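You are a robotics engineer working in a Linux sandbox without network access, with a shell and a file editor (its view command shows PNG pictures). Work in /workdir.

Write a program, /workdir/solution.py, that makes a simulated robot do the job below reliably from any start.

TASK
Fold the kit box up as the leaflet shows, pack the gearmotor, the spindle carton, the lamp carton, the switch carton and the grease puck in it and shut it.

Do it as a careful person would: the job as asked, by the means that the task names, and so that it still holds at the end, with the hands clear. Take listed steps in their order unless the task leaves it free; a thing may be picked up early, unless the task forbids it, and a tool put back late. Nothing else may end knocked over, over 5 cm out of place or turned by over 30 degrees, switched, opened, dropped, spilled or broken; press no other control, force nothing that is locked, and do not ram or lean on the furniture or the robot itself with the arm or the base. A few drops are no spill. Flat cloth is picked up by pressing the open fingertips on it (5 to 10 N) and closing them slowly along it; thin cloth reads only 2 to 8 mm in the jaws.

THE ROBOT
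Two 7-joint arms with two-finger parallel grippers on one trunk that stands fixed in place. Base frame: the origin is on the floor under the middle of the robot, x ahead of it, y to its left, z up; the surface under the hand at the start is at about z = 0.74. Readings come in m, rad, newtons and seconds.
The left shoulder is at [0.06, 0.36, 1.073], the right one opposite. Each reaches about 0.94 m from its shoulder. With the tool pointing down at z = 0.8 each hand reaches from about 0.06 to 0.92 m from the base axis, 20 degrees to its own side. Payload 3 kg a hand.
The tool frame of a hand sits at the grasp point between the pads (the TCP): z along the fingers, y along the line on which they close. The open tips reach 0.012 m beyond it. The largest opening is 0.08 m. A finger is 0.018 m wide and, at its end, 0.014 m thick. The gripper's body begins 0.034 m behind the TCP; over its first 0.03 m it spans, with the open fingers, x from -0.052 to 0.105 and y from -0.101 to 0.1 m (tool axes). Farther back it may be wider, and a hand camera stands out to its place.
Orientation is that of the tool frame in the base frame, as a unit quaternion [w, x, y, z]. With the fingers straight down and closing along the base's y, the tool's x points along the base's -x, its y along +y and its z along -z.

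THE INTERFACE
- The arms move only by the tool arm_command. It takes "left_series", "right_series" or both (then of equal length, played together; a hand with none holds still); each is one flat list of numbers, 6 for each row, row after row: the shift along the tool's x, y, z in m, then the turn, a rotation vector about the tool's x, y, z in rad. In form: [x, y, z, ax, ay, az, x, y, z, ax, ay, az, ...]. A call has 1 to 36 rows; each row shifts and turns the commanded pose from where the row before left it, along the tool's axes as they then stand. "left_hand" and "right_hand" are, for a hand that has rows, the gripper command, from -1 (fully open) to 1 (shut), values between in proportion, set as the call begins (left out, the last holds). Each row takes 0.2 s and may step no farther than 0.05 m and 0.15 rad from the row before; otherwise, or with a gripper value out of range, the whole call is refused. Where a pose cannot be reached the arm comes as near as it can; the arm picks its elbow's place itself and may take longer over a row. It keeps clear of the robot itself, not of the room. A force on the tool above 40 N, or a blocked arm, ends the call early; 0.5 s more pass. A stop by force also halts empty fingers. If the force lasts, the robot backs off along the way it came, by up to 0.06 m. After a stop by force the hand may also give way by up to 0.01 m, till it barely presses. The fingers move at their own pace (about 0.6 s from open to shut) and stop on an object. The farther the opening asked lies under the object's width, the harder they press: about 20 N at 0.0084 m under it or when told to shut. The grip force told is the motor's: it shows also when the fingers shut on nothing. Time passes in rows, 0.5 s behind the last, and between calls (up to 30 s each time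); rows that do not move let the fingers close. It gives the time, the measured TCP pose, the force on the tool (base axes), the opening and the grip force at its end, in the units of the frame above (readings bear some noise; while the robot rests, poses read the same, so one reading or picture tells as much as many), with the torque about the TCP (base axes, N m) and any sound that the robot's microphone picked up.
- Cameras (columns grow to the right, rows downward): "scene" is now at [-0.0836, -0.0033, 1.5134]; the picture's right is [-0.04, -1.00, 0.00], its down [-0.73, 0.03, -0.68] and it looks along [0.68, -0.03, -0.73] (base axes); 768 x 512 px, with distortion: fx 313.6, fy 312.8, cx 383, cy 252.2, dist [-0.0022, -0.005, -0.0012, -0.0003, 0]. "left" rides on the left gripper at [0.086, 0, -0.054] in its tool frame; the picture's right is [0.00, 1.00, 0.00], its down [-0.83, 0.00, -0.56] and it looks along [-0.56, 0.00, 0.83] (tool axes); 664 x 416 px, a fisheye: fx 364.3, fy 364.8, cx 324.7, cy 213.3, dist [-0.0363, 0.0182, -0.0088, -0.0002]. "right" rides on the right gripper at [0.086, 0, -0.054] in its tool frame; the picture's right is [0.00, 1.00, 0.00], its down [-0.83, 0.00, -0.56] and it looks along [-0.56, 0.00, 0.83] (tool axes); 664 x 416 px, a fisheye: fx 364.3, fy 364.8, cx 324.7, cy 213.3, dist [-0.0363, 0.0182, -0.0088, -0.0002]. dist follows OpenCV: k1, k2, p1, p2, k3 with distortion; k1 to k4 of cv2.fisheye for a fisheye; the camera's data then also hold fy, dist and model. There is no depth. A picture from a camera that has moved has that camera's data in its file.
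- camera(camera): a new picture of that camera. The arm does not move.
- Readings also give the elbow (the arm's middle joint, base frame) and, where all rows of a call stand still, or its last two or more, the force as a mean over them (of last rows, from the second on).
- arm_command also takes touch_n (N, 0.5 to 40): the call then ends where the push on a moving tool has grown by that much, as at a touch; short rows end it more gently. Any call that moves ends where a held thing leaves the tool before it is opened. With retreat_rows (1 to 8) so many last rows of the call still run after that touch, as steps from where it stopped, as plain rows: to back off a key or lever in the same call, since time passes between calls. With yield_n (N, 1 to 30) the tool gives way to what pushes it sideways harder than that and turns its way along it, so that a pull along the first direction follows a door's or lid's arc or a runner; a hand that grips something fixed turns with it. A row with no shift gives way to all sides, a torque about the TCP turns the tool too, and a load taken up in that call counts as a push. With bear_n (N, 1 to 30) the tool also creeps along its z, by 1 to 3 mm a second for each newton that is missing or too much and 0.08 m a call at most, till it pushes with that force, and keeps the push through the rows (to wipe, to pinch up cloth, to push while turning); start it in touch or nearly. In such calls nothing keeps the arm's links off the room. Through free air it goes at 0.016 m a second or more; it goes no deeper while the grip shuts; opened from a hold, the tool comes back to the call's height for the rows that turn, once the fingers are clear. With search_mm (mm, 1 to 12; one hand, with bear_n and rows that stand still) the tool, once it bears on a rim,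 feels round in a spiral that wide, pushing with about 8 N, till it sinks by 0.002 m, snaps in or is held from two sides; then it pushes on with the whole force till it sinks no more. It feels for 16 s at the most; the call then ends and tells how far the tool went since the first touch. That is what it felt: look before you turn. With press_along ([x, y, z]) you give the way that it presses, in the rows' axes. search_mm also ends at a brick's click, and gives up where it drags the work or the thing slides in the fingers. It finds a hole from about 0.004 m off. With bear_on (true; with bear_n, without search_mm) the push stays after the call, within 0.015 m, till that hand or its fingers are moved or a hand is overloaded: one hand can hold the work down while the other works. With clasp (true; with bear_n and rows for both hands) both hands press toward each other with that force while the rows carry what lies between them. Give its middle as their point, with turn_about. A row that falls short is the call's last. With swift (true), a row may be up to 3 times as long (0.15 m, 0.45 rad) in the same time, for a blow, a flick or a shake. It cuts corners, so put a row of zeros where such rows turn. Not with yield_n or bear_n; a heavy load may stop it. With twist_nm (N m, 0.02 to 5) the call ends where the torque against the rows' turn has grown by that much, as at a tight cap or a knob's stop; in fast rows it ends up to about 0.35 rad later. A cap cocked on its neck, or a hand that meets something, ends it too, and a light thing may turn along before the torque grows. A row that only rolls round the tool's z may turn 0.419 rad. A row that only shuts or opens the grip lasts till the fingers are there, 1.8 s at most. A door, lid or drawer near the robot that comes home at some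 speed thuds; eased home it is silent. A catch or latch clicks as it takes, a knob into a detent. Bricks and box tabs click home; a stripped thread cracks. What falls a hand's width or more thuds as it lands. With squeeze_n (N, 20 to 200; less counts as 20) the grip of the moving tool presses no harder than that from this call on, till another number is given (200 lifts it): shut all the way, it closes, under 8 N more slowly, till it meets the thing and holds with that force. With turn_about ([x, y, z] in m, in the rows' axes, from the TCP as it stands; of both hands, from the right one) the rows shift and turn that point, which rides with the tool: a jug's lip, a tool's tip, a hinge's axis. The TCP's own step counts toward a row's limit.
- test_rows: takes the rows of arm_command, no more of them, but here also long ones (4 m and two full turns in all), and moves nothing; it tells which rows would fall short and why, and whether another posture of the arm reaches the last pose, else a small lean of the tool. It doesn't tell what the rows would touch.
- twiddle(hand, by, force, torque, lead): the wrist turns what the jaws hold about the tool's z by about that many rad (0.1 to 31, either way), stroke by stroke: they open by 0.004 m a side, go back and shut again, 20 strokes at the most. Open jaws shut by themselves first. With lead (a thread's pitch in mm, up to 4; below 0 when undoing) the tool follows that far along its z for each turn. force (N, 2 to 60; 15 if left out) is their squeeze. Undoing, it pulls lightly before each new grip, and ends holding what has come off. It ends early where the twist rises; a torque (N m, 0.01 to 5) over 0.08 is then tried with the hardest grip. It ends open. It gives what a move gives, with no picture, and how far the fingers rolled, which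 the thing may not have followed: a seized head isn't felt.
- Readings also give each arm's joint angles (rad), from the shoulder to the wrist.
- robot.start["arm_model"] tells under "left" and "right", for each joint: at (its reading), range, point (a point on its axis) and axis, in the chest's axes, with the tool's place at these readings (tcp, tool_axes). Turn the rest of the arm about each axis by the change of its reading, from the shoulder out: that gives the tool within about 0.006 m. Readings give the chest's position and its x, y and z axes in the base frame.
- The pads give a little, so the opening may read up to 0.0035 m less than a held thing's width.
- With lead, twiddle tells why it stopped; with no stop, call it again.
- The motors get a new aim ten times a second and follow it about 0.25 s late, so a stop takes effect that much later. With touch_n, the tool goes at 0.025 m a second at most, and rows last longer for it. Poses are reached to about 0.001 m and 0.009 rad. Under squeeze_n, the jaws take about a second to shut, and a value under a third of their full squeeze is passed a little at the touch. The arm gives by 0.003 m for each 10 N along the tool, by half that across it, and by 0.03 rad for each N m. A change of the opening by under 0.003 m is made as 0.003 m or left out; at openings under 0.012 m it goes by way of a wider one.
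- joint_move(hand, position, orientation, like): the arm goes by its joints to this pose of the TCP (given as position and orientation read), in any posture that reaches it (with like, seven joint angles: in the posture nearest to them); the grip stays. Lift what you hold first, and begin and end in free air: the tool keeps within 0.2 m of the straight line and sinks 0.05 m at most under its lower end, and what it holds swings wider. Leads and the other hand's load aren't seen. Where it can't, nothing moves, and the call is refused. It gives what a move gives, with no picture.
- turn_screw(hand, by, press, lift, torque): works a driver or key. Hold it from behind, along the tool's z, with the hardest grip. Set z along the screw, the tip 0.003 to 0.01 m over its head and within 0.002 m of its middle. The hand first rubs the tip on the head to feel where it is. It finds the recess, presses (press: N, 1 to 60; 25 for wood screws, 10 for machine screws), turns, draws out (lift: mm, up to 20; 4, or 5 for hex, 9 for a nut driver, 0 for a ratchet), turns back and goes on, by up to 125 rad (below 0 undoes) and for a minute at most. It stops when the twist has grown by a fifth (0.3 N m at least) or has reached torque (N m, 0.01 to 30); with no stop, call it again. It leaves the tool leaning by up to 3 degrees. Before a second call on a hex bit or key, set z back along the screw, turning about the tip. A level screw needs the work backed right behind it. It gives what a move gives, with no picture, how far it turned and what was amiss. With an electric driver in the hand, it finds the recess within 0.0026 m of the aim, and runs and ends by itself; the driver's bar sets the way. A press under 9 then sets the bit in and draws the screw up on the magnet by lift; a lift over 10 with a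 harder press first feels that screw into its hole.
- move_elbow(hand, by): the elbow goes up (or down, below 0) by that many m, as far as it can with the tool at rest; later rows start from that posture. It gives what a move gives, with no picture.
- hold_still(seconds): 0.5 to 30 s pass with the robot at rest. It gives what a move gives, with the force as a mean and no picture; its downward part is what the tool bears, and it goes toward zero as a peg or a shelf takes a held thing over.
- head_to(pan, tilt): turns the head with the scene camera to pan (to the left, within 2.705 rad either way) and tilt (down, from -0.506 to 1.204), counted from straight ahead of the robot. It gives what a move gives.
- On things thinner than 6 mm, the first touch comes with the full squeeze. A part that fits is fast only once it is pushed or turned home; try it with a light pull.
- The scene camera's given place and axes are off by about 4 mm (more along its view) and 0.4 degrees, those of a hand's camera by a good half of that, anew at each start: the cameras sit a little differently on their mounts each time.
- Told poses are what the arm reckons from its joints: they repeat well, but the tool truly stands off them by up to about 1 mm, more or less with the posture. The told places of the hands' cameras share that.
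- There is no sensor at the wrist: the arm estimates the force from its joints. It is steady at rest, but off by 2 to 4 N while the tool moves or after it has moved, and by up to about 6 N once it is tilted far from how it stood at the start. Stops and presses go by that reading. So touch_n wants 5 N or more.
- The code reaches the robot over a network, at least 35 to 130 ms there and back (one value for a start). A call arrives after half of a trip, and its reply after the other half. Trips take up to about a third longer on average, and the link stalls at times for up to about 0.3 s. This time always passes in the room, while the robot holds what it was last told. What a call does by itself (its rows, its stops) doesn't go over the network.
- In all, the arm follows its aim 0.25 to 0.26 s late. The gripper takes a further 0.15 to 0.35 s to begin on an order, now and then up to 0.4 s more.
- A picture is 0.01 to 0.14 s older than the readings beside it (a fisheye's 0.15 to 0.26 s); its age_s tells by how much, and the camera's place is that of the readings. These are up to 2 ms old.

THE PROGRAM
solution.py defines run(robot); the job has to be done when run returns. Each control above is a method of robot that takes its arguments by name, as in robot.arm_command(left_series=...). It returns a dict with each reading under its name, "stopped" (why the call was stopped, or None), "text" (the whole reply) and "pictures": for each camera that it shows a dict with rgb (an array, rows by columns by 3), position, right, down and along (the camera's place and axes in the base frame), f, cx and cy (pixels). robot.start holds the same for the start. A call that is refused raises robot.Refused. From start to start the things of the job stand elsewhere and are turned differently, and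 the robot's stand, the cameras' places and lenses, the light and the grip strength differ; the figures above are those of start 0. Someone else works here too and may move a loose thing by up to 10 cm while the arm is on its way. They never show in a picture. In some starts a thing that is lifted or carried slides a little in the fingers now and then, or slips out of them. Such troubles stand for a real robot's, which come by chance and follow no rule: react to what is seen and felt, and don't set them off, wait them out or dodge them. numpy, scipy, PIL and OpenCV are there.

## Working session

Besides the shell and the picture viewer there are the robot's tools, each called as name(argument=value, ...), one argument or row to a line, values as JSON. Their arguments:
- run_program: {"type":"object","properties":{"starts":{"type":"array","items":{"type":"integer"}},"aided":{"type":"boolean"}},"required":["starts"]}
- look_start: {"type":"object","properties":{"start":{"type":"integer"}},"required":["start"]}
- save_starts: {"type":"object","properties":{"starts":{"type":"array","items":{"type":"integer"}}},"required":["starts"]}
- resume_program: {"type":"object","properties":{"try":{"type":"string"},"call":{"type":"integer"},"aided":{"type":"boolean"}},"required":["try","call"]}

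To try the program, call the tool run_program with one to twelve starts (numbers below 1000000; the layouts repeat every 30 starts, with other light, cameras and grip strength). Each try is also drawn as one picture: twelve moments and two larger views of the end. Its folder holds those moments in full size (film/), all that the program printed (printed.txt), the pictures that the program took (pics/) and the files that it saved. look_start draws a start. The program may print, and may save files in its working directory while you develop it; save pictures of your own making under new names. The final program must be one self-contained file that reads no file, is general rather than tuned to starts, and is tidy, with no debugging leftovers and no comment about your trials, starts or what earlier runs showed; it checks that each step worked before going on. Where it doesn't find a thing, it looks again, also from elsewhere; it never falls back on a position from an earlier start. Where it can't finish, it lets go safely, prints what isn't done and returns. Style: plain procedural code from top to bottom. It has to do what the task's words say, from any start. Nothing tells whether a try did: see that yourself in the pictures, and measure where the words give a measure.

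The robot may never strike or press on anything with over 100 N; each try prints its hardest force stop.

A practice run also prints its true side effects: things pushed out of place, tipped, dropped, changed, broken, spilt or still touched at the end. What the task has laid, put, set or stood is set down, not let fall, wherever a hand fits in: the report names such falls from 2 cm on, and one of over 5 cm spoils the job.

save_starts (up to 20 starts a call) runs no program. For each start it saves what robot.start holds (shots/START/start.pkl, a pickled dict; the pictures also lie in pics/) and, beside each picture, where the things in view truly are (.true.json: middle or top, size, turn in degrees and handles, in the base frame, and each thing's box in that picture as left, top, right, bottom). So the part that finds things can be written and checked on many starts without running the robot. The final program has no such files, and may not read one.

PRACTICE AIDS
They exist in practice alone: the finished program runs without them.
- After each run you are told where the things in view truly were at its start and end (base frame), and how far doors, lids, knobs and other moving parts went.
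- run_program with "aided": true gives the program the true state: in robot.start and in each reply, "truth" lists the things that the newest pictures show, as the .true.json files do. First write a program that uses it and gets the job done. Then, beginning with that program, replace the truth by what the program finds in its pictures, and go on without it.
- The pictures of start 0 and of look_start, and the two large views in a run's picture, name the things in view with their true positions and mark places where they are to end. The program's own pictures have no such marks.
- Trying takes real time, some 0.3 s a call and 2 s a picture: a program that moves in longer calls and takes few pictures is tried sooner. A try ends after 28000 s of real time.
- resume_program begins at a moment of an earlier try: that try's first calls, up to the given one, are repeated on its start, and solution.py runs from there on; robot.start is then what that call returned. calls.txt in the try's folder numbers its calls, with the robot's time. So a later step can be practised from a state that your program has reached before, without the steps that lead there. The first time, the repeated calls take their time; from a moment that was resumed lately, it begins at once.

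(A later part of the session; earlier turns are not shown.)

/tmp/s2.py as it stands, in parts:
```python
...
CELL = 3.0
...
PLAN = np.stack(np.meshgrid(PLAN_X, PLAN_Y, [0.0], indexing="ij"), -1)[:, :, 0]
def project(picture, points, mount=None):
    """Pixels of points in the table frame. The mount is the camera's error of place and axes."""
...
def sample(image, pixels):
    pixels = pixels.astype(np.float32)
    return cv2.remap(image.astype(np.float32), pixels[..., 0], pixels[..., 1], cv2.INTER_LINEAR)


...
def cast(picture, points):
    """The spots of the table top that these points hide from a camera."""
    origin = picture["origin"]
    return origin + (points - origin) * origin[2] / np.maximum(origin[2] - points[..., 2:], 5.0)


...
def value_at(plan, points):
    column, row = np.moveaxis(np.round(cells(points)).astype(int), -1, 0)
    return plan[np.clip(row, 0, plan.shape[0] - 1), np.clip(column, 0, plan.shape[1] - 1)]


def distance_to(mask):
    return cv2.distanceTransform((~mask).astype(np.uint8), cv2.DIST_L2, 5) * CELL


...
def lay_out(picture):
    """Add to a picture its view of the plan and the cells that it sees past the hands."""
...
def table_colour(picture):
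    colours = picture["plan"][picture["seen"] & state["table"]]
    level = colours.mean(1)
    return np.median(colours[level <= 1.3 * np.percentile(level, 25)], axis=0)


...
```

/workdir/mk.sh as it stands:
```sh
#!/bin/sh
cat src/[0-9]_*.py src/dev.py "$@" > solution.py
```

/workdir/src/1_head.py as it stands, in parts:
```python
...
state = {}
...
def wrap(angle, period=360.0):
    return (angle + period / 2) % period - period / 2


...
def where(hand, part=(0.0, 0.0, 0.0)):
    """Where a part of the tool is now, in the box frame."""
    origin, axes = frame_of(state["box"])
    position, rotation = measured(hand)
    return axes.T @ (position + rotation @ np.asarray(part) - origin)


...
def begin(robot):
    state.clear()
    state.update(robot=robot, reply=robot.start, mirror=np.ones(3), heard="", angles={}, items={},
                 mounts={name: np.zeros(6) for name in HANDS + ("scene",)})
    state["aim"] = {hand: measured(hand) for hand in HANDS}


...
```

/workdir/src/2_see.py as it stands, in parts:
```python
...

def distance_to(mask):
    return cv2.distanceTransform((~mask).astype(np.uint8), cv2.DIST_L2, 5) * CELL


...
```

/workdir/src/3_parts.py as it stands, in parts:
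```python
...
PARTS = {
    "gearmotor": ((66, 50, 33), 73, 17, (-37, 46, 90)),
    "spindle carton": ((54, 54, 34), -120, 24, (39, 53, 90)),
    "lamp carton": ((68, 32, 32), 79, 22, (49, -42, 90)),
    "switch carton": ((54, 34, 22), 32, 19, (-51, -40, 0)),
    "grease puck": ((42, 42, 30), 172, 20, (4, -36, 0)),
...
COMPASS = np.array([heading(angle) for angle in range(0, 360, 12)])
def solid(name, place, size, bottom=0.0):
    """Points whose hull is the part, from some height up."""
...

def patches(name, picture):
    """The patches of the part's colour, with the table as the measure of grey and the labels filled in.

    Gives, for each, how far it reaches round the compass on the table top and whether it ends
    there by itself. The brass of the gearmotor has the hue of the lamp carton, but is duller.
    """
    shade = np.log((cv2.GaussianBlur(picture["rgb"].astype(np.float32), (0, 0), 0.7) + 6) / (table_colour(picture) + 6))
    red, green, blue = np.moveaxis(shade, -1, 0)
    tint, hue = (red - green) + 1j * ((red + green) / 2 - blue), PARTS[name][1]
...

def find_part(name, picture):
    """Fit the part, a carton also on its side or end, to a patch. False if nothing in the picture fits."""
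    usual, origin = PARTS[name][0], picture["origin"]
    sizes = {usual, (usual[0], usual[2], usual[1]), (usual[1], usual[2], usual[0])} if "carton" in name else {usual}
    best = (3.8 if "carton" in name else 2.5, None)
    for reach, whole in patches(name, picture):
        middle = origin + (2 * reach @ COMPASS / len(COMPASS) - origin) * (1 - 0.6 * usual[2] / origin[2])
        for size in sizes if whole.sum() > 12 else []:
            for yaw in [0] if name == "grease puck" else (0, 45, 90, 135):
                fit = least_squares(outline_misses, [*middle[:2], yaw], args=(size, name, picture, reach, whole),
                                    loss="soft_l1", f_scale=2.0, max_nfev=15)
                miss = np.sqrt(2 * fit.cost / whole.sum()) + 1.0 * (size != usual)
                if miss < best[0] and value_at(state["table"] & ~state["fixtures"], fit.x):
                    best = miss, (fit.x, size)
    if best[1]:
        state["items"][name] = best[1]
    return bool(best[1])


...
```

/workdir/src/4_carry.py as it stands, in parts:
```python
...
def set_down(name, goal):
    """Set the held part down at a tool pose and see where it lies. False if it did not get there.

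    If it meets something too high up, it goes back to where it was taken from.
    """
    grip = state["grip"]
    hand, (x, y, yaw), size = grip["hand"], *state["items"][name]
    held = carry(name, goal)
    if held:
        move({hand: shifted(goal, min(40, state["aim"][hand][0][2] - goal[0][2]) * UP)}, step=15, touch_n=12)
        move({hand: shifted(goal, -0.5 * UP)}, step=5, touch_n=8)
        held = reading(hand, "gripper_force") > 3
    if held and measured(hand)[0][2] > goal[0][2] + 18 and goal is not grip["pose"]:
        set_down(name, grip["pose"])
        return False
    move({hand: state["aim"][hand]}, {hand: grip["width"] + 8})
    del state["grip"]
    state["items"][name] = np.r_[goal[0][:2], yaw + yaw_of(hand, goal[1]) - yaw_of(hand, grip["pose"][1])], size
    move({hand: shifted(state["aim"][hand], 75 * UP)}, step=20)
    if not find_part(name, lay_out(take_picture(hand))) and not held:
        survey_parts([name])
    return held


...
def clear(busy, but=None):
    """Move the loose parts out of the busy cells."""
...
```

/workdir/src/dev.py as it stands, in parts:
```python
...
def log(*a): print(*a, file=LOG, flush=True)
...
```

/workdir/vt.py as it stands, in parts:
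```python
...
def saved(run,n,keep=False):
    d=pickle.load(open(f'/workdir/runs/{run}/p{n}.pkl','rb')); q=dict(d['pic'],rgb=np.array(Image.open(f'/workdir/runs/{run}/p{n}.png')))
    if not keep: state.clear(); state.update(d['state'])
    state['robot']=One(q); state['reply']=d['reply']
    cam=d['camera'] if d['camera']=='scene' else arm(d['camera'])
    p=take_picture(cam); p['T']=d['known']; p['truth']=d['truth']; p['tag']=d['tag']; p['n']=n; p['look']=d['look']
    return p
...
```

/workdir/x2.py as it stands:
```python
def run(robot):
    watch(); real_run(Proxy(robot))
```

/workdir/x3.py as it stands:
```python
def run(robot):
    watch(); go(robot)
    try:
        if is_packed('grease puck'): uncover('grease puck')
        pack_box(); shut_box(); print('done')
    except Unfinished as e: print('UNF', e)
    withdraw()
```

View /workdir/v/a.png

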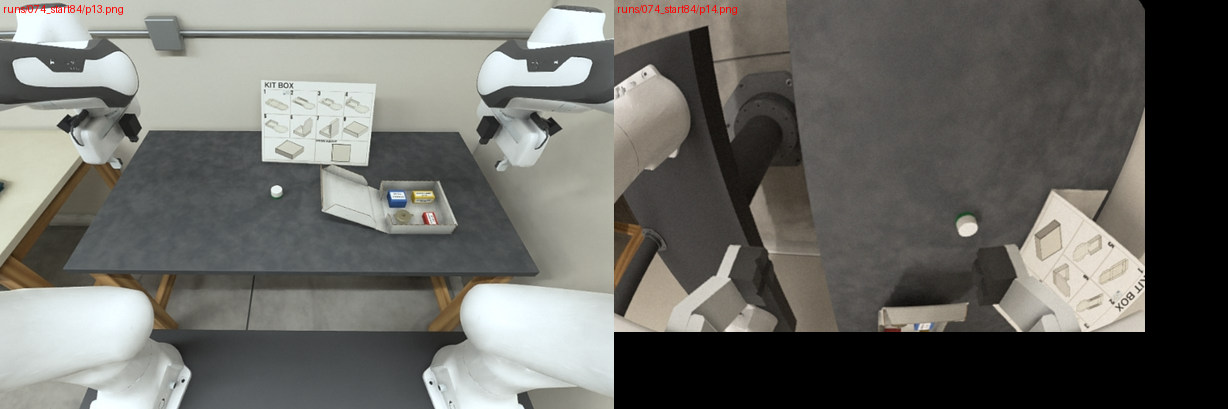

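```bash
cd /workdir && python3 - <<'E'
p='src/3_parts.py'; s=open(p).read()
a=s.index('def patches('); b=s.index('def find_part(')
s=s[:a]+'''def colour_masks(name, picture):
    """Where a picture shows the part, with the table as the measure of grey and the labels filled in.

    Each mask comes with the height from which up it covers the part. Only the puck's lid is
    coloured; once dropped, it may lie on that lid and show its white pot. The brass of the
    gearmotor has the hue of the lamp carton, so the strength of the colour is given as well.
    """
    shade = np.log((cv2.GaussianBlur(picture["rgb"].astype(np.float32), (0, 0), 0.7) + 6) / (table_colour(picture) + 6))
    red, green, blue = np.moveaxis(shade, -1, 0)
    tint, hue = (red - green) + 1j * ((red + green) / 2 - blue), PARTS[name][1]
    coloured = (abs(wrap(np.degrees(np.angle(tint)) - hue)) < (24 if 0 < hue < 90 else 40)) \\
        & (abs(tint) > (0.13 if name == "gearmotor" else 0.28))
    scale = picture["f"] / picture["origin"][2]
    masks = {20 if name == "grease puck" else 0: coloured}
    if name == "grease puck" and name in state["dropped"]:
        pot = (distance_to(coloured) / CELL < 55 * scale) & (shade.mean(2) > 0.3)
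        masks[0] = cv2.morphologyEx((coloured | pot).astype(np.uint8), cv2.MORPH_CLOSE, np.ones((3, 3)))
    speck = cv2.getStructuringElement(cv2.MORPH_ELLIPSE, (int(3 * scale - 0.5) * 2 + 1,) * 2)
    for bottom, mask in masks.items():
        mask = mask.astype(np.uint8)
        for contour in cv2.findContours(mask, cv2.RETR_LIST, cv2.CHAIN_APPROX_SIMPLE)[0]:
            if cv2.contourArea(contour) < (110 * scale) ** 2:
                cv2.fillPoly(mask, [contour], 1)
        yield cv2.morphologyEx(mask, cv2.MORPH_OPEN, speck), bottom, abs(tint)


def patches(name, picture):
    """For each patch that may be the part: how far it reaches round the compass on the table top,
    whether it ends there by itself, and from which height up it covers the part."""
    pixels, hidden = project(picture, PLAN), distance_to(~picture["seen"])
    for mask, bottom, strength in colour_masks(name, picture):
        plan = (sample(mask, pixels) > 0.5) & picture["seen"] & (distance_to(state["table"]) < 50)
        vivid = sample(strength, pixels) > 0.48
        _, labels = cv2.connectedComponents(cv2.dilate(plan.astype(np.uint8), np.ones((3, 3))))
        counts = np.bincount(labels[plan], minlength=1)
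        for label in np.argsort(-counts)[:8]:
            patch = plan & (labels == label)
            if counts[label] < 60 or 60 < PARTS[name][1] < 90 and (vivid[patch].mean() > 0.12) == (name == "gearmotor"):
                continue
            low, high = PLAN[patch].min(0) - 4, PLAN[patch].max(0) + 4
            spots = np.stack(np.meshgrid(np.arange(low[0], high[0]), np.arange(low[1], high[1]), [0.0]), -1)[:, :, 0]
            spots = spots[(sample(mask, project(picture, spots)) > 0.5) & value_at(distance_to(patch) < 5, spots)]
            extremes = spots[(spots @ COMPASS.T).argmax(0)]
            yield (extremes * COMPASS).sum(1), value_at(hidden, extremes) > 2 * CELL, bottom


def outline_misses(place, size, name, picture, reach, whole, bottom):
    """How far a patch reaches past the part or falls short of its top, in mm at the part."""
    least, most = [(cast(picture, solid(name, place, size, start)) @ COMPASS.T).max(0) for start in (20, bottom)]
    blur = np.clip((reach - most).mean(), 0, 1.5 * picture["origin"][2] / picture["f"])
    misses = np.maximum(reach - blur - most, 0) + np.minimum(reach - blur - least, 0) * np.where(whole, 1, 0.02)
    return misses * (1 - 0.6 * size[2] / picture["origin"][2])


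'''+s[b:]
s=s.replace("for reach, whole in patches(name, picture):","for reach, whole, bottom in patches(name, picture):").replace("args=(size, name, picture, reach, whole),","args=(size, name, picture, reach, whole, bottom),")
open(p,'w').write(s)
p='src/1_head.py'; s=open(p).read()
s=s.replace('angles={}, items={},','angles={}, items={}, dropped=set(),')
open(p,'w').write(s)
p='src/4_carry.py'; s=open(p).read()
s=s.replace('''    del state["grip"]
''','''    del state["grip"]
    if not held:
        state["dropped"].add(name)
''')
open(p,'w').write(s)
p='vt.py'; s=open(p).read()
s=s.replace("state.update(d['state'])\n","state.update(d['state']); state.setdefault('dropped',set())\n")
open(p,'w').write(s)
E
cat > p7.py <<'E'
import sys,time; from vt import *
import vt
LS=vt.least_squares; M=[]
def ls(f,x,args,**k):
    r=LS(f,x,args=args,**k); M.append((round(float(np.sqrt(2*r.cost/args[4].sum())),1),args[5],r.x[:2].round().tolist())); return r
vt.least_squares=ls
for a in sys.argv[1:]:
    run,ns=a.split(':')
    for n in eval(ns+','):
        p=lay_out(saved(run,n)); state['dropped']={'grease puck'}; M.clear(); t=time.time(); ok=find_part('grease puck',p); T=p['T']['grease puck']['centre']
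        print(run,n,p['camera'],ok,sorted(M)[:3],np.round(np.array(T[:2])*1e3),'%.2fs'%(time.time()-t))
E
python3 p7.py 074_start84:7,8,9,13,14,15,17,19 070_start84:380,383,388,390,391,392 071_start103:338,341,342,343
```

```text
074_start84 7 scene True [(0.5, 0, [631.0, 112.0])] [633. 111.] 0.07s
074_start84 8 left False [] [633. 111.] 0.04s
074_start84 9 right False [] [633. 111.] 0.03s
074_start84 13 scene True [(0.7, 0, [633.0, 113.0])] [633. 111.] 0.06s
074_start84 14 left True [(0.3, 0, [631.0, 113.0])] [633. 111.] 0.04s
074_start84 15 right False [] [633. 111.] 0.03s
074_start84 17 left True [(0.4, 0, [631.0, 112.0])] [633. 111.] 0.05s
074_start84 19 right False [] [633. 111.] 0.04s
070_start84 380 left True [(0.1, 0, [747.0, 335.0]), (0.5, 20, [747.0, 335.0])] [749. 334.] 0.08s
070_start84 383 left True [(1.2, 0, [749.0, 340.0]), (5.8, 20, [738.0, 353.0])] [749. 334.] 0.09s
070_start84 388 left False [] [633. 111.] 0.05s
070_start84 390 scene False [] [633. 111.] 0.06s
070_start84 391 left False [(16.5, 0, [638.0, 49.0])] [633. 111.] 0.07s
070_start84 392 right False [] [633. 111.] 0.05s
071_start103 338 left True [(0.2, 20, [706.0, 182.0]), (0.4, 0, [706.0, 182.0]), (5.9, 0, [665.0, 142.0])] [707. 182.] 0.09s
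071_start103 341 scene False [] [707. 182.] 0.05s
071_start103 342 left True [(0.2, 0, [707.0, 181.0]), (0.3, 20, [707.0, 181.0]), (8.4, 0, [722.0, 102.0])] [707. 182.] 0.09s
071_start103 343 right False [(21.2, 0, [698.0, 189.0])] [707. 182.] 0.06s/workdir/src/2_see.py:64: RuntimeWarning: overflow encountered in multiply
  return cv2.distanceTransform((~mask).astype(np.uint8), cv2.DIST_L2, 5) * CELL
```

```bash
cd /workdir && python3 - <<'E'
p='src/2_see.py'; s=open(p).read()
s=s.replace('''def distance_to(mask):
    return cv2.distanceTransform((~mask).astype(np.uint8), cv2.DIST_L2, 5) * CELL''','''def distance_to(mask, cell=CELL):
    return np.minimum(cv2.distanceTransform((~mask).astype(np.uint8), cv2.DIST_L2, 5), 1e4) * cell''')
open(p,'w').write(s)
p='src/3_parts.py'; s=open(p).read()
s=s.replace("(distance_to(coloured) / CELL < 55 * scale)","(distance_to(coloured, 1 / scale) < 55)")
open(p,'w').write(s)
E
sed -i "s/watch(); go(robot)/watch(); go(robot); state['dropped']={'grease puck'}/" x3.py; ./mk.sh b1.py x3.py; python3 p7.py 074_start84:13,14,15
```

```text
074_start84 13 scene True [(0.7, 0, [633.0, 113.0])] [633. 111.] 0.07s
074_start84 14 left True [(0.3, 0, [631.0, 113.0])] [633. 111.] 0.05s
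074_start84 15 right False [] [633. 111.] 0.04s
```

resume_program(
  try="070_start84",
  call=389,
  aided=true,
)

```text
start 84: the program ran to its end; ended at 982 s after 81 calls; force stops 0; side effects: none; picture: runs/075_start84/film.png
truly, at the start (base frame, m): kit box middle [0.528, -0.038, 0.741], turned 15.0 degrees; gearmotor middle [0.399, 0.391, 0.756], turned -67.0 degrees; kit box inside top [0.528, -0.036, 0.743], turned 15.0 degrees; spindle carton middle [0.581, -0.391, 0.757], turned 77.0 degrees; lamp carton middle [0.425, -0.29, 0.756], turned 136.0 degrees; switch carton middle [0.446, -0.423, 0.751], turned 41.0 degrees; grease puck middle [0.696, 0.256, 0.755], turned -133.0 degrees; kit box right lid wing middle [0.571, 0.232, 0.741], turned to 0.0 degrees (shut 90.0, open 0.0); kit box right back ear middle [0.612, 0.114, 0.741], turned to 0.0 degrees (shut 90.0, open 0.0); kit box lid middle [0.465, 0.2, 0.741], turned to 0.0 degrees (shut 90.0, open 0.0); kit box back wall middle [0.496, 0.084, 0.741], turned to -0.0 degrees (shut 90.0, open 0.0); kit box lid flap middle [0.435, 0.312, 0.741], turned to 0.0 degrees (shut 90.0, open 0.0); kit box left front ear middle [0.444, -0.192, 0.741], turned to -0.0 degrees (shut 90.0, open 0.0); kit box inner wall middle [0.574, -0.212, 0.741], turned to 0.0 degrees (shut 90.0, open 0.0); kit box wall top middle [0.567, -0.186, 0.741], turned to 0.0 degrees (shut 90.0, open 0.0); kit box left lid wing middle [0.357, 0.175, 0.741], turned to 0.0 degrees (shut 90.0, open 0.0)
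truly, at the end (base frame, m): kit box middle [0.558, -0.11, 0.741], turned 0.0 degrees; kit box wall top middle [0.559, -0.208, 0.79], turned to 88.7 degrees (shut 90.0, open 0.0); kit box front wall middle [0.559, -0.212, 0.766], turned to 89.4 degrees (shut 90.0, open 0.0); kit box inner wall middle [0.559, -0.205, 0.766], turned to 90.5 degrees (shut 90.0, open 0.0); kit box lid flap middle [0.559, -0.2, 0.766], turned to 86.1 degrees (shut 90.0, open 0.0); kit box left side middle [0.462, -0.11, 0.766], turned to 90.0 degrees (shut 90.0, open 0.0); kit box left lid wing middle [0.468, -0.106, 0.769], turned to 95.8 degrees (shut 90.0, open 0.0)
truly, parts that move: kit box right lid wing turns from 90 (shut) to 0 (open) degrees: 0 at the start, 0 to 97.1 on the way, 96.7 at the end; kit box right back ear turns from 90 (shut) to 0 (open) degrees: 0 at the start, 0 to 90.1 on the way, 89.5 at the end; kit box lid turns from 90 (shut) to 0 (open) degrees: 0 at the start, -1.4 to 93.6 on the way, 93.6 at the end; kit box back wall turns from 90 (shut) to 0 (open) degrees: -0 at the start, -0 to 90.5 on the way, 87.5 at the end; kit box lid flap turns from 90 (shut) to 0 (open) degrees: 0 at the start, 0 to 98.8 on the way, 86.1 at the end; kit box left front ear turns from 90 (shut) to 0 (open) degrees: -0 at the start, -0 to 89.6 on the way, 89.6 at the end; kit box inner wall turns from 90 (shut) to 0 (open) degrees: 0 at the start, 0 to 90.5 on the way, 90.5 at the end; kit box wall top turns from 90 (shut) to 0 (open) degrees: 0 at the start, 0 to 88.8 on the way, 88.7 at the end
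done
```

```bash
cd /workdir; rm -rf src_bak10; cp -r src src_bak10; ./mk.sh x2.py; (timeout 570 python3 d5.py "[1,6,16]" 1 b > /tmp/d5a.txt 2>&1 & timeout 570 python3 d5.py "[5,18,12]" 1 > /tmp/d5b.txt 2>&1; wait); cat /tmp/d5b.txt /tmp/d5a.txt | cut -c1-150; grep -c ASTRAY /tmp/dry/log.txt
```

```text
The box is folded, packed and shut.
5 x0 477 st 587,-110 gap 111 aa22 ha41 hh11 tab13 lim28  n 381 t 674 spiR>45^40:0/9 geaL^92:9/74 spiR^100:6/33 lamR/22>87^44:0/11 lamR^98:5/27 swiR/22
287 pull_nearer:885 aa 480 ha 549 hh 999 tab 18 lim 17 q6 6 err 2 BAD [-0.1 -0.5 -0.   2.5 -0.   1.1 -1.7] [ 0.2  1.1 -0.1  1.4  0.1  0.1 -0.9]
The box is folded, packed and shut.
18 x0 477 st 587,-110 gap 78 aa22 ha41 hh11 tab13 lim17 ERR1 n 381 t 701 spiR>97^40:0/11 geaL>31^33:0/8 geaL^92:5/67 spiR^100:5/33 PULL[-90.  43.   0.
The box is folded, packed and shut.
12 x0 435 st 605,-110 gap 90 aa20 ha40 hh11 tab13 lim31  n 379 t 677 lamR>70^38:0/10 swiR>169^35:0/14 geaL^114:9/54 spiR/22>234^71:6/24 spiR^100:12/35
TOT [122 113 779] 24
The box is folded, packed and shut.
1 x0 327 st 552,-98 gap 47 aa25 ha45 hh10 tab13 lim16  n 389 t 690 swiL>103^35:0/11 greR>73^36:0/10 geaR>25^33:0/8 geaR^93:4/26 spiL^99:4/45 lamL^98:6
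The box is folded, packed and shut.
6 x0 279 st 484,-3 gap 19 aa22 ha45 hh11 tab13 lim9  n 425 t 738 greL>140^36:0/13 geaL>223^33:0/17 lamR>58^38:0/9 geaL^99:10/55 spiR/12>150^43:0/13 sp
407 shut_lid:1322 aa 17 ha 72 hh 58 tab 23 lim 33 q6 12 err 0 BAD
The box is folded, packed and shut.
16 x0 324 st 434,66 gap 30 aa17 ha45 hh11 tab13 lim10  n 420 t 739 greL>53^36:0/9 geaL>45^33:0/9 lamR/12>175^88:6/15 geaL^114:10/76 spiR^100:5/34 lamR
TOT [116  94 764] 25
0
```

run_program(
  starts=[132,133,121,125,126,136,138,140],
  aided=true,
)

```text
start 132: the program ran to its end; ended at 815 s after 390 calls; force stops 4, the hardest at 42 N; side effects: none; picture: runs/076_start132/film.png
truly, at the start (base frame, m): kit box middle [0.676, 0.009, 0.741], turned -1.0 degrees; gearmotor middle [0.598, 0.456, 0.756], turned -113.0 degrees; kit box inside top [0.676, 0.01, 0.743], turned -1.0 degrees; spindle carton middle [0.894, -0.302, 0.757], turned -16.0 degrees; lamp carton middle [0.626, -0.419, 0.756], turned -158.0 degrees; switch carton middle [0.529, -0.249, 0.751], turned 161.0 degrees; grease puck middle [0.725, 0.458, 0.755], turned -149.0 degrees; kit box left lid wing middle [0.57, 0.26, 0.741], turned to 0.0 degrees (shut 90.0, open 0.0); kit box lid middle [0.681, 0.255, 0.741], turned to 0.0 degrees (shut 90.0, open 0.0); kit box left back ear middle [0.558, 0.136, 0.741], turned to 0.0 degrees (shut 90.0, open 0.0); kit box lid flap middle [0.683, 0.371, 0.741], turned to 0.0 degrees (shut 90.0, open 0.0); kit box back wall middle [0.678, 0.134, 0.741], turned to -0.0 degrees (shut 90.0, open 0.0); kit box left front ear middle [0.553, -0.117, 0.741], turned to -0.0 degrees (shut 90.0, open 0.0); kit box inner wall middle [0.673, -0.171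, 0.741], turned to 0.0 degrees (shut 90.0, open 0.0); kit box wall top middle [0.673, -0.144, 0.741], turned to -0.0 degrees (shut 90.0, open 0.0); kit box front wall middle [0.674, -0.117, 0.741], turned to -0.0 degrees (shut 90.0, open 0.0)
truly, at the end (base frame, m): kit box wall top middle [0.599, -0.212, 0.79], turned to 90.5 degrees (shut 90.0, open 0.0); kit box front wall middle [0.599, -0.215, 0.766], turned to 89.4 degrees (shut 90.0, open 0.0); kit box inner wall middle [0.599, -0.208, 0.766], turned to 88.6 degrees (shut 90.0, open 0.0); kit box lid flap middle [0.599, -0.204, 0.767], turned to 86.4 degrees (shut 90.0, open 0.0); kit box left side middle [0.502, -0.114, 0.766], turned to 89.5 degrees (shut 90.0, open 0.0)
truly, parts that move: kit box left lid wing turns from 90 (shut) to 0 (open) degrees: 0 at the start, 0 to 169.1 on the way, 94.2 at the end; kit box lid turns from 90 (shut) to 0 (open) degrees: 0 at the start, 0 to 93.2 on the way, 93.2 at the end; kit box left back ear turns from 90 (shut) to 0 (open) degrees: 0 at the start, -26.1 to 172 on the way, 89.4 at the end; kit box lid flap turns from 90 (shut) to 0 (open) degrees: 0 at the start, 0 to 119.9 on the way, 86.4 at the end; kit box back wall turns from 90 (shut) to 0 (open) degrees: -0 at the start, -0.6 to 90.5 on the way, 87.5 at the end; kit box left front ear turns from 90 (shut) to 0 (open) degrees: -0 at the start, -26.2 to 172 on the way, 89.6 at the end; kit box inner wall turns from 90 (shut) to 0 (open) degrees: 0 at the start, 0 to 109.2 on the way, 88.6 at the end; kit box wall top turns from 90 (shut) to 0 (open) degrees: -0 at the start, -0.1 to 97.3 on the way, 90.5 at the end
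The box is folded, packed and shut.

start 133: the program ran to its end; ended at 802 s after 385 calls; force stops 7, the hardest at 47 N; side effects: none; picture: runs/076_start133/film.png
truly, at the start (base frame, m): kit box middle [0.666, -0.117, 0.741], turned 24.0 degrees; gearmotor middle [0.585, 0.347, 0.756], turned 139.0 degrees; kit box inside top [0.665, -0.115, 0.743], turned 24.0 degrees; spindle carton middle [0.653, -0.45, 0.757], turned 177.0 degrees; lamp carton middle [0.703, -0.516, 0.756], turned 179.0 degrees; switch carton middle [0.542, -0.384, 0.751], turned 110.0 degrees; grease puck middle [0.73, 0.21, 0.755], turned -46.0 degrees; kit box left front ear middle [0.608, -0.282, 0.741], turned to -0.0 degrees (shut 90.0, open 0.0); kit box left lid wing middle [0.463, 0.066, 0.741], turned to 0.0 degrees (shut 90.0, open 0.0); kit box left side middle [0.555, -0.166, 0.741], turned to 0.0 degrees (shut 90.0, open 0.0); kit box left back ear middle [0.505, -0.052, 0.741], turned to 0.0 degrees (shut 90.0, open 0.0); kit box lid middle [0.565, 0.108, 0.741], turned to 0.0 degrees (shut 90.0, open 0.0); kit box front wall middle [0.717, -0.232, 0.741], turned to -0.0 degrees (shut 90.0, open 0.0); kit box wall top middle [0.728, -0.257, 0.741], turned to 0.0 degrees (shut 90.0, open 0.0); kit box inner wall middle [0.739, -0.281, 0.741], turned to 0.0 degrees (shut 90.0, open 0.0); kit box lid flap middle [0.518, 0.214, 0.741], turned to 0.0 degrees (shut 90.0, open 0.0)
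truly, at the end (base frame, m): kit box wall top middle [0.592, -0.207, 0.79], turned to 89.8 degrees (shut 90.0, open 0.0); kit box front wall middle [0.592, -0.21, 0.766], turned to 89.4 degrees (shut 90.0, open 0.0); kit box inner wall middle [0.592, -0.203, 0.766], turned to 89.4 degrees (shut 90.0, open 0.0); kit box lid flap middle [0.592, -0.198, 0.767], turned to 86.3 degrees (shut 90.0, open 0.0)
truly, parts that move: kit box left front ear turns from 90 (shut) to 0 (open) degrees: -0 at the start, -27.9 to 172 on the way, 89.6 at the end; kit box left lid wing turns from 90 (shut) to 0 (open) degrees: 0 at the start, 0 to 168.8 on the way, 94 at the end; kit box left side turns from 90 (shut) to 0 (open) degrees: 0 at the start, 0 to 146.6 on the way, 89.5 at the end; kit box left back ear turns from 90 (shut) to 0 (open) degrees: 0 at the start, -27.9 to 172 on the way, 89.4 at the end; kit box lid turns from 90 (shut) to 0 (open) degrees: 0 at the start, -1.2 to 93.4 on the way, 93.4 at the end; kit box front wall turns from 90 (shut) to 0 (open) degrees: -0 at the start, -0 to 90.4 on the way, 89.4 at the end; kit box wall top turns from 90 (shut) to 0 (open) degrees: 0 at the start, -0.1 to 97.5 on the way, 89.8 at the end; kit box inner wall turns from 90 (shut) to 0 (open) degrees: 0 at the start, 0 to 109.1 on the way, 89.4 at the end
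The box is folded, packed and shut.

start 121: the program ran to its end; ended at 929 s after 475 calls; force stops 2, the hardest at 42 N; side effects: none; picture: runs/076_start121/film.png
truly, at the start (base frame, m): kit box middle [0.57, 0.065, 0.741], turned 155.0 degrees; gearmotor middle [0.682, 0.39, 0.756], turned 165.0 degrees; kit box inside top [0.57, 0.063, 0.743], turned 155.0 degrees; spindle carton middle [0.436, -0.456, 0.757], turned 104.0 degrees; lamp carton middle [0.637, -0.529, 0.756], turned -74.0 degrees; switch carton middle [0.665, -0.318, 0.751], turned -136.0 degrees; grease puck middle [0.468, 0.345, 0.755], turned 71.0 degrees; kit box right front ear middle [0.514, 0.231, 0.741], turned to -0.0 degrees (shut 90.0, open 0.0); kit box right side middle [0.461, 0.115, 0.741], turned to 0.0 degrees (shut 90.0, open 0.0); kit box front wall middle [0.623, 0.179, 0.741], turned to -0.0 degrees (shut 90.0, open 0.0); kit box wall top middle [0.634, 0.204, 0.741], turned to -0.0 degrees (shut 90.0, open 0.0); kit box inner wall middle [0.646, 0.228, 0.741], turned to 0.0 degrees (shut 90.0, open 0.0); kit box right back ear middle [0.408, 0.001, 0.741], turned to 0.0 degrees (shut 90.0, open 0.0); kit box left lid wing middle [0.566, -0.208, 0.741], turned to 0.0 degrees (shut 90.0, open 0.0); kit box left front ear middle [0.733, 0.13, 0.741], turned to -0.0 degrees (shut 90.0, open 0.0); kit box back wall middle [0.518, -0.05, 0.741], turned to -0.0 degrees (shut 90.0, open 0.0)
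truly, at the end (base frame, m): kit box wall top middle [0.545, 0.208, 0.79], turned to 90.1 degrees (shut 90.0, open 0.0); kit box front wall middle [0.545, 0.211, 0.766], turned to 89.4 degrees (shut 90.0, open 0.0); kit box inner wall middle [0.545, 0.204, 0.766], turned to 89.0 degrees (shut 90.0, open 0.0); kit box lid flap middle [0.545, 0.199, 0.766], turned to 86.2 degrees (shut 90.0, open 0.0); kit box lid middle [0.545, 0.102, 0.788], turned to 93.5 degrees (shut 90.0, open 0.0); kit box right side middle [0.448, 0.109, 0.766], turned to 89.5 degrees (shut 90.0, open 0.0); kit box right lid wing middle [0.455, 0.105, 0.769], turned to 95.1 degrees (shut 90.0, open 0.0)
truly, parts that move: kit box right front ear turns from 90 (shut) to 0 (open) degrees: -0 at the start, -27.9 to 172 on the way, 89.6 at the end; kit box right side turns from 90 (shut) to 0 (open) degrees: 0 at the start, 0 to 146.7 on the way, 89.5 at the end; kit box front wall turns from 90 (shut) to 0 (open) degrees: -0 at the start, -0 to 90.5 on the way, 89.4 at the end; kit box wall top turns from 90 (shut) to 0 (open) degrees: -0 at the start, -0.1 to 97.3 on the way, 90.1 at the end; kit box inner wall turns from 90 (shut) to 0 (open) degrees: 0 at the start, 0 to 109 on the way, 89 at the end; kit box right back ear turns from 90 (shut) to 0 (open) degrees: 0 at the start, -27.9 to 172 on the way, 89.4 at the end; kit box left lid wing turns from 90 (shut) to 0 (open) degrees: 0 at the start, 0 to 172 on the way, 96.8 at the end; kit box left front ear turns from 90 (shut) to 0 (open) degrees: -0 at the start, -35.7 to 166.9 on the way, 89.6 at the end
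The box is folded, packed and shut.

start 125: the program ran to its end; ended at 853 s after 392 calls; force stops 1, the hardest at 43 N; side effects: none; picture: runs/076_start125/film.png
truly, at the start (base frame, m): kit box middle [0.682, -0.032, 0.741], turned 16.0 degrees; gearmotor middle [0.684, 0.517, 0.756], turned -162.0 degrees; kit box inside top [0.682, -0.03, 0.743], turned 16.0 degrees; spindle carton middle [0.632, -0.418, 0.757], turned 41.0 degrees; lamp carton middle [0.892, -0.377, 0.756], turned 3.0 degrees; switch carton middle [0.881, -0.208, 0.751], turned 156.0 degrees; grease puck middle [0.808, 0.323, 0.755], turned -97.0 degrees; kit box left front ear middle [0.6, -0.187, 0.741], turned to -0.0 degrees (shut 90.0, open 0.0); kit box inner wall middle [0.73, -0.205, 0.741], turned to 0.0 degrees (shut 90.0, open 0.0); kit box wall top middle [0.723, -0.18, 0.741], turned to 0.0 degrees (shut 90.0, open 0.0); kit box front wall middle [0.716, -0.153, 0.741], turned to -0.0 degrees (shut 90.0, open 0.0); kit box left side middle [0.566, -0.064, 0.741], turned to 0.0 degrees (shut 90.0, open 0.0); kit box left lid wing middle [0.508, 0.179, 0.741], turned to 0.0 degrees (shut 90.0, open 0.0); kit box lid middle [0.616, 0.205, 0.741], turned to 0.0 degrees (shut 90.0, open 0.0); kit box left back ear middle [0.532, 0.057, 0.741], turned to 0.0 degrees (shut 90.0, open 0.0); kit box back wall middle [0.648, 0.089, 0.741], turned to -0.0 degrees (shut 90.0, open 0.0)
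truly, at the end (base frame, m): kit box middle [0.585, -0.111, 0.741], turned 1.0 degrees; kit box wall top middle [0.587, -0.21, 0.79], turned to 89.8 degrees (shut 90.0, open 0.0); kit box front wall middle [0.587, -0.213, 0.766], turned to 89.4 degrees (shut 90.0, open 0.0); kit box inner wall middle [0.587, -0.206, 0.766], turned to 89.4 degrees (shut 90.0, open 0.0); kit box lid flap middle [0.586, -0.201, 0.767], turned to 86.2 degrees (shut 90.0, open 0.0); kit box left side middle [0.488, -0.113, 0.766], turned to 89.6 degrees (shut 90.0, open 0.0); kit box left lid wing middle [0.497, -0.108, 0.769], turned to 101.2 degrees (shut 90.0, open 0.0)
truly, parts that move: kit box left front ear turns from 90 (shut) to 0 (open) degrees: -0 at the start, -27.9 to 172 on the way, 89.6 at the end; kit box inner wall turns from 90 (shut) to 0 (open) degrees: 0 at the start, 0 to 109.5 on the way, 89.4 at the end; kit box wall top turns from 90 (shut) to 0 (open) degrees: 0 at the start, -0.1 to 97.8 on the way, 89.8 at the end; kit box front wall turns from 90 (shut) to 0 (open) degrees: -0 at the start, -0 to 90.7 on the way, 89.4 at the end; kit box left side turns from 90 (shut) to 0 (open) degrees: 0 at the start, -0.8 to 146.7 on the way, 89.6 at the end; kit box left lid wing turns from 90 (shut) to 0 (open) degrees: 0 at the start, 0 to 172 on the way, 101.2 at the end; kit box lid turns from 90 (shut) to 0 (open) degrees: 0 at the start, -0.1 to 93.5 on the way, 93.5 at the end; kit box left back ear turns from 90 (shut) to 0 (open) degrees: 0 at the start, -27.9 to 172 on the way, 89.4 at the end
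The box is folded, packed and shut.

start 126: the program ran to its end; ended at 815 s after 388 calls; force stops 5, the hardest at 43 N; side effects: none; picture: runs/076_start126/film.png
truly, at the start (base frame, m): kit box middle [0.5, -0.148, 0.741], turned 14.0 degrees; gearmotor middle [0.454, 0.359, 0.756], turned -20.0 degrees; kit box inside top [0.5, -0.147, 0.743], turned 14.0 degrees; spindle carton middle [0.338, -0.429, 0.757], turned -20.0 degrees; lamp carton middle [0.443, -0.455, 0.756], turned 1.0 degrees; switch carton middle [0.65, -0.511, 0.751], turned 99.0 degrees; grease puck middle [0.549, 0.367, 0.755], turned -164.0 degrees; kit box left front ear middle [0.414, -0.301, 0.741], turned to -0.0 degrees (shut 90.0, open 0.0); kit box inner wall middle [0.544, -0.323, 0.741], turned to 0.0 degrees (shut 90.0, open 0.0); kit box wall top middle [0.537, -0.297, 0.741], turned to -0.0 degrees (shut 90.0, open 0.0); kit box lid middle [0.44, 0.09, 0.741], turned to 0.0 degrees (shut 90.0, open 0.0); kit box front wall middle [0.531, -0.27, 0.741], turned to -0.0 degrees (shut 90.0, open 0.0); kit box right lid wing middle [0.547, 0.121, 0.741], turned to 0.0 degrees (shut 90.0, open 0.0); kit box back wall middle [0.469, -0.027, 0.741], turned to -0.0 degrees (shut 90.0, open 0.0); kit box right back ear middle [0.586, 0.002, 0.741], turned to 0.0 degrees (shut 90.0, open 0.0); kit box lid flap middle [0.412, 0.203, 0.741], turned to 0.0 degrees (shut 90.0, open 0.0)
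truly, at the end (base frame, m): kit box wall top middle [0.493, -0.21, 0.789], turned to 91.0 degrees (shut 90.0, open 0.0); kit box front wall middle [0.493, -0.213, 0.766], turned to 89.4 degrees (shut 90.0, open 0.0); kit box inner wall middle [0.493, -0.206, 0.766], turned to 88.1 degrees (shut 90.0, open 0.0); kit box lid flap middle [0.493, -0.202, 0.766], turned to 86.2 degrees (shut 90.0, open 0.0); kit box lid middle [0.49, -0.105, 0.788], turned to 93.5 degrees (shut 90.0, open 0.0); kit box left lid wing middle [0.4, -0.11, 0.769], turned to 95.4 degrees (shut 90.0, open 0.0); kit box left side middle [0.394, -0.114, 0.766], turned to 89.4 degrees (shut 90.0, open 0.0)
truly, parts that move: kit box left front ear turns from 90 (shut) to 0 (open) degrees: -0 at the start, -29.1 to 171.9 on the way, 89.6 at the end; kit box inner wall turns from 90 (shut) to 0 (open) degrees: 0 at the start, 0 to 109 on the way, 88.1 at the end; kit box wall top turns from 90 (shut) to 0 (open) degrees: -0 at the start, -0.1 to 97.1 on the way, 91 at the end; kit box lid turns from 90 (shut) to 0 (open) degrees: 0 at the start, -0.5 to 93.5 on the way, 93.5 at the end; kit box front wall turns from 90 (shut) to 0 (open) degrees: -0 at the start, -0.3 to 90.4 on the way, 89.4 at the end; kit box right lid wing turns from 90 (shut) to 0 (open) degrees: 0 at the start, 0 to 172 on the way, 97 at the end; kit box back wall turns from 90 (shut) to 0 (open) degrees: -0 at the start, -1.5 to 90.5 on the way, 87.5 at the end; kit box right back ear turns from 90 (shut) to 0 (open) degrees: 0 at the start, -35.3 to 168.3 on the way, 89.4 at the end
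The box is folded, packed and shut.

start 136: the program ran to its end; ended at 829 s after 401 calls; force stops 1, the hardest at 40 N; side effects: none; picture: runs/076_start136/film.png
truly, at the start (base frame, m): kit box middle [0.472, -0.198, 0.741], turned 13.0 degrees; gearmotor middle [0.663, 0.149, 0.756], turned 43.0 degrees; kit box inside top [0.471, -0.196, 0.743], turned 13.0 degrees; spindle carton middle [0.419, -0.515, 0.757], turned 141.0 degrees; lamp carton middle [0.357, -0.423, 0.756], turned 109.0 degrees; switch carton middle [0.6, -0.579, 0.751], turned 94.0 degrees; grease puck middle [0.652, 0.331, 0.755], turned -65.0 degrees; kit box back wall middle [0.443, -0.076, 0.741], turned to -0.0 degrees (shut 90.0, open 0.0); kit box right back ear middle [0.56, -0.048, 0.741], turned to 0.0 degrees (shut 90.0, open 0.0); kit box lid middle [0.415, 0.042, 0.741], turned to -0.0 degrees (shut 90.0, open 0.0); kit box right lid wing middle [0.522, 0.07, 0.741], turned to 0.0 degrees (shut 90.0, open 0.0); kit box left back ear middle [0.326, -0.104, 0.741], turned to 0.0 degrees (shut 90.0, open 0.0); kit box right side middle [0.589, -0.17, 0.741], turned to 0.0 degrees (shut 90.0, open 0.0); kit box left lid wing middle [0.306, 0.019, 0.741], turned to 0.0 degrees (shut 90.0, open 0.0); kit box left front ear middle [0.384, -0.35, 0.741], turned to -0.0 degrees (shut 90.0, open 0.0); kit box wall top middle [0.507, -0.347, 0.741], turned to -0.0 degrees (shut 90.0, open 0.0)
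truly, at the end (base frame, m): kit box wall top middle [0.446, -0.21, 0.79], turned to 89.7 degrees (shut 90.0, open 0.0); kit box front wall middle [0.446, -0.213, 0.766], turned to 89.4 degrees (shut 90.0, open 0.0); kit box inner wall middle [0.446, -0.206, 0.766], turned to 89.5 degrees (shut 90.0, open 0.0); kit box lid middle [0.442, -0.104, 0.788], turned to 93.6 degrees (shut 90.0, open 0.0)
truly, parts that move: kit box back wall turns from 90 (shut) to 0 (open) degrees: -0 at the start, -0.2 to 90.5 on the way, 87.5 at the end; kit box right back ear turns from 90 (shut) to 0 (open) degrees: 0 at the start, -45.6 to 169.5 on the way, 89.5 at the end; kit box lid turns from 90 (shut) to 0 (open) degrees: -0 at the start, -1.2 to 93.6 on the way, 93.6 at the end; kit box right lid wing turns from 90 (shut) to 0 (open) degrees: 0 at the start, 0 to 172 on the way, 96.7 at the end; kit box left back ear turns from 90 (shut) to 0 (open) degrees: 0 at the start, -27.9 to 171.2 on the way, 89.4 at the end; kit box right side turns from 90 (shut) to 0 (open) degrees: 0 at the start, 0 to 151.2 on the way, 89.3 at the end; kit box left lid wing turns from 90 (shut) to 0 (open) degrees: 0 at the start, -0.6 to 171.1 on the way, 95.8 at the end; kit box left front ear turns from 90 (shut) to 0 (open) degrees: -0 at the start, -27.9 to 171.9 on the way, 89.6 at the end
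The box is folded, packed and shut.

start 138: the program ran to its end; ended at 800 s after 373 calls; force stops 1, the hardest at 42 N; side effects: none; picture: runs/076_start138/film.png
truly, at the start (base frame, m): kit box middle [0.641, -0.073, 0.741], turned 12.0 degrees; gearmotor middle [0.655, 0.422, 0.756], turned -25.0 degrees; kit box inside top [0.641, -0.072, 0.743], turned 12.0 degrees; spindle carton middle [0.581, -0.417, 0.757], turned -36.0 degrees; lamp carton middle [0.936, -0.29, 0.756], turned -91.0 degrees; switch carton middle [0.839, -0.357, 0.751], turned 134.0 degrees; grease puck middle [0.8, 0.424, 0.755], turned 74.0 degrees; kit box left front ear middle [0.549, -0.223, 0.741], turned to -0.0 degrees (shut 90.0, open 0.0); kit box inner wall middle [0.678, -0.25, 0.741], turned to 0.0 degrees (shut 90.0, open 0.0); kit box wall top middle [0.672, -0.223, 0.741], turned to -0.0 degrees (shut 90.0, open 0.0); kit box front wall middle [0.667, -0.197, 0.741], turned to -0.0 degrees (shut 90.0, open 0.0); kit box lid flap middle [0.568, 0.281, 0.741], turned to 0.0 degrees (shut 90.0, open 0.0); kit box left side middle [0.523, -0.098, 0.741], turned to 0.0 degrees (shut 90.0, open 0.0); kit box lid middle [0.591, 0.168, 0.741], turned to 0.0 degrees (shut 90.0, open 0.0); kit box right front ear middle [0.785, -0.174, 0.741], turned to -0.0 degrees (shut 90.0, open 0.0); kit box right lid wing middle [0.699, 0.194, 0.741], turned to 0.0 degrees (shut 90.0, open 0.0)
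truly, at the end (base frame, m): kit box wall top middle [0.588, -0.21, 0.79], turned to 89.8 degrees (shut 90.0, open 0.0); kit box front wall middle [0.588, -0.214, 0.766], turned to 89.4 degrees (shut 90.0, open 0.0); kit box inner wall middle [0.588, -0.206, 0.766], turned to 89.3 degrees (shut 90.0, open 0.0); kit box lid flap middle [0.588, -0.202, 0.766], turned to 86.2 degrees (shut 90.0, open 0.0); kit box left side middle [0.491, -0.112, 0.766], turned to 89.7 degrees (shut 90.0, open 0.0)
truly, parts that move: kit box left front ear turns from 90 (shut) to 0 (open) degrees: -0 at the start, -27.9 to 172 on the way, 89.6 at the end; kit box inner wall turns from 90 (shut) to 0 (open) degrees: 0 at the start, 0 to 109.4 on the way, 89.3 at the end; kit box wall top turns from 90 (shut) to 0 (open) degrees: -0 at the start, -0.1 to 97.3 on the way, 89.8 at the end; kit box front wall turns from 90 (shut) to 0 (open) degrees: -0 at the start, -0 to 90.6 on the way, 89.4 at the end; kit box lid flap turns from 90 (shut) to 0 (open) degrees: 0 at the start, 0 to 123.3 on the way, 86.2 at the end; kit box left side turns from 90 (shut) to 0 (open) degrees: 0 at the start, -1.2 to 146.7 on the way, 89.7 at the end; kit box lid turns from 90 (shut) to 0 (open) degrees: 0 at the start, -1.1 to 93.5 on the way, 93.5 at the end; kit box right front ear turns from 90 (shut) to 0 (open) degrees: -0 at the start, -33.3 to 165.3 on the way, 89.6 at the end
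The box is folded, packed and shut.

start 140: the program ran to its end; ended at 781 s after 378 calls; force stops 2, the hardest at 44 N; side effects: none; picture: runs/076_start140/film.png
truly, at the start (base frame, m): kit box middle [0.493, -0.103, 0.741], turned 10.0 degrees; gearmotor middle [0.466, 0.392, 0.756], turned 37.0 degrees; kit box inside top [0.493, -0.101, 0.743], turned 10.0 degrees; spindle carton middle [0.717, -0.514, 0.757], turned 175.0 degrees; lamp carton middle [0.402, -0.385, 0.756], turned -45.0 degrees; switch carton middle [0.7, -0.307, 0.751], turned -112.0 degrees; grease puck middle [0.58, 0.424, 0.755], turned 45.0 degrees; kit box right lid wing middle [0.559, 0.162, 0.741], turned to 0.0 degrees (shut 90.0, open 0.0); kit box lid middle [0.451, 0.14, 0.741], turned to 0.0 degrees (shut 90.0, open 0.0); kit box front wall middle [0.515, -0.227, 0.741], turned to -0.0 degrees (shut 90.0, open 0.0); kit box wall top middle [0.52, -0.254, 0.741], turned to 0.0 degrees (shut 90.0, open 0.0); kit box inner wall middle [0.524, -0.28, 0.741], turned to 0.0 degrees (shut 90.0, open 0.0); kit box left front ear middle [0.396, -0.249, 0.741], turned to -0.0 degrees (shut 90.0, open 0.0); kit box right back ear middle [0.59, 0.041, 0.741], turned to 0.0 degrees (shut 90.0, open 0.0); kit box back wall middle [0.472, 0.021, 0.741], turned to -0.0 degrees (shut 90.0, open 0.0); kit box lid flap middle [0.431, 0.254, 0.741], turned to 0.0 degrees (shut 90.0, open 0.0)
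truly, at the end (base frame, m): kit box middle [0.569, -0.111, 0.741], turned 1.0 degrees; kit box wall top middle [0.57, -0.209, 0.79], turned to 88.8 degrees (shut 90.0, open 0.0); kit box front wall middle [0.57, -0.213, 0.766], turned to 89.4 degrees (shut 90.0, open 0.0); kit box inner wall middle [0.57, -0.206, 0.766], turned to 90.3 degrees (shut 90.0, open 0.0); kit box lid flap middle [0.57, -0.201, 0.766], turned to 86.2 degrees (shut 90.0, open 0.0); kit box left side middle [0.473, -0.112, 0.766], turned to 89.6 degrees (shut 90.0, open 0.0); kit box left lid wing middle [0.479, -0.108, 0.769], turned to 95.5 degrees (shut 90.0, open 0.0)
truly, parts that move: kit box right lid wing turns from 90 (shut) to 0 (open) degrees: 0 at the start, 0 to 172 on the way, 97 at the end; kit box lid turns from 90 (shut) to 0 (open) degrees: 0 at the start, -1.2 to 93.5 on the way, 93.5 at the end; kit box front wall turns from 90 (shut) to 0 (open) degrees: -0 at the start, -0 to 90.9 on the way, 89.4 at the end; kit box wall top turns from 90 (shut) to 0 (open) degrees: 0 at the start, -0.1 to 97.9 on the way, 88.8 at the end; kit box inner wall turns from 90 (shut) to 0 (open) degrees: 0 at the start, 0 to 108.2 on the way, 90.3 at the end; kit box left front ear turns from 90 (shut) to 0 (open) degrees: -0 at the start, -27.9 to 172 on the way, 89.6 at the end; kit box right back ear turns from 90 (shut) to 0 (open) degrees: 0 at the start, -34.4 to 168.3 on the way, 89.5 at the end; kit box back wall turns from 90 (shut) to 0 (open) degrees: -0 at the start, -0.1 to 90.5 on the way, 87.5 at the end
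The box is folded, packed and shut.
```

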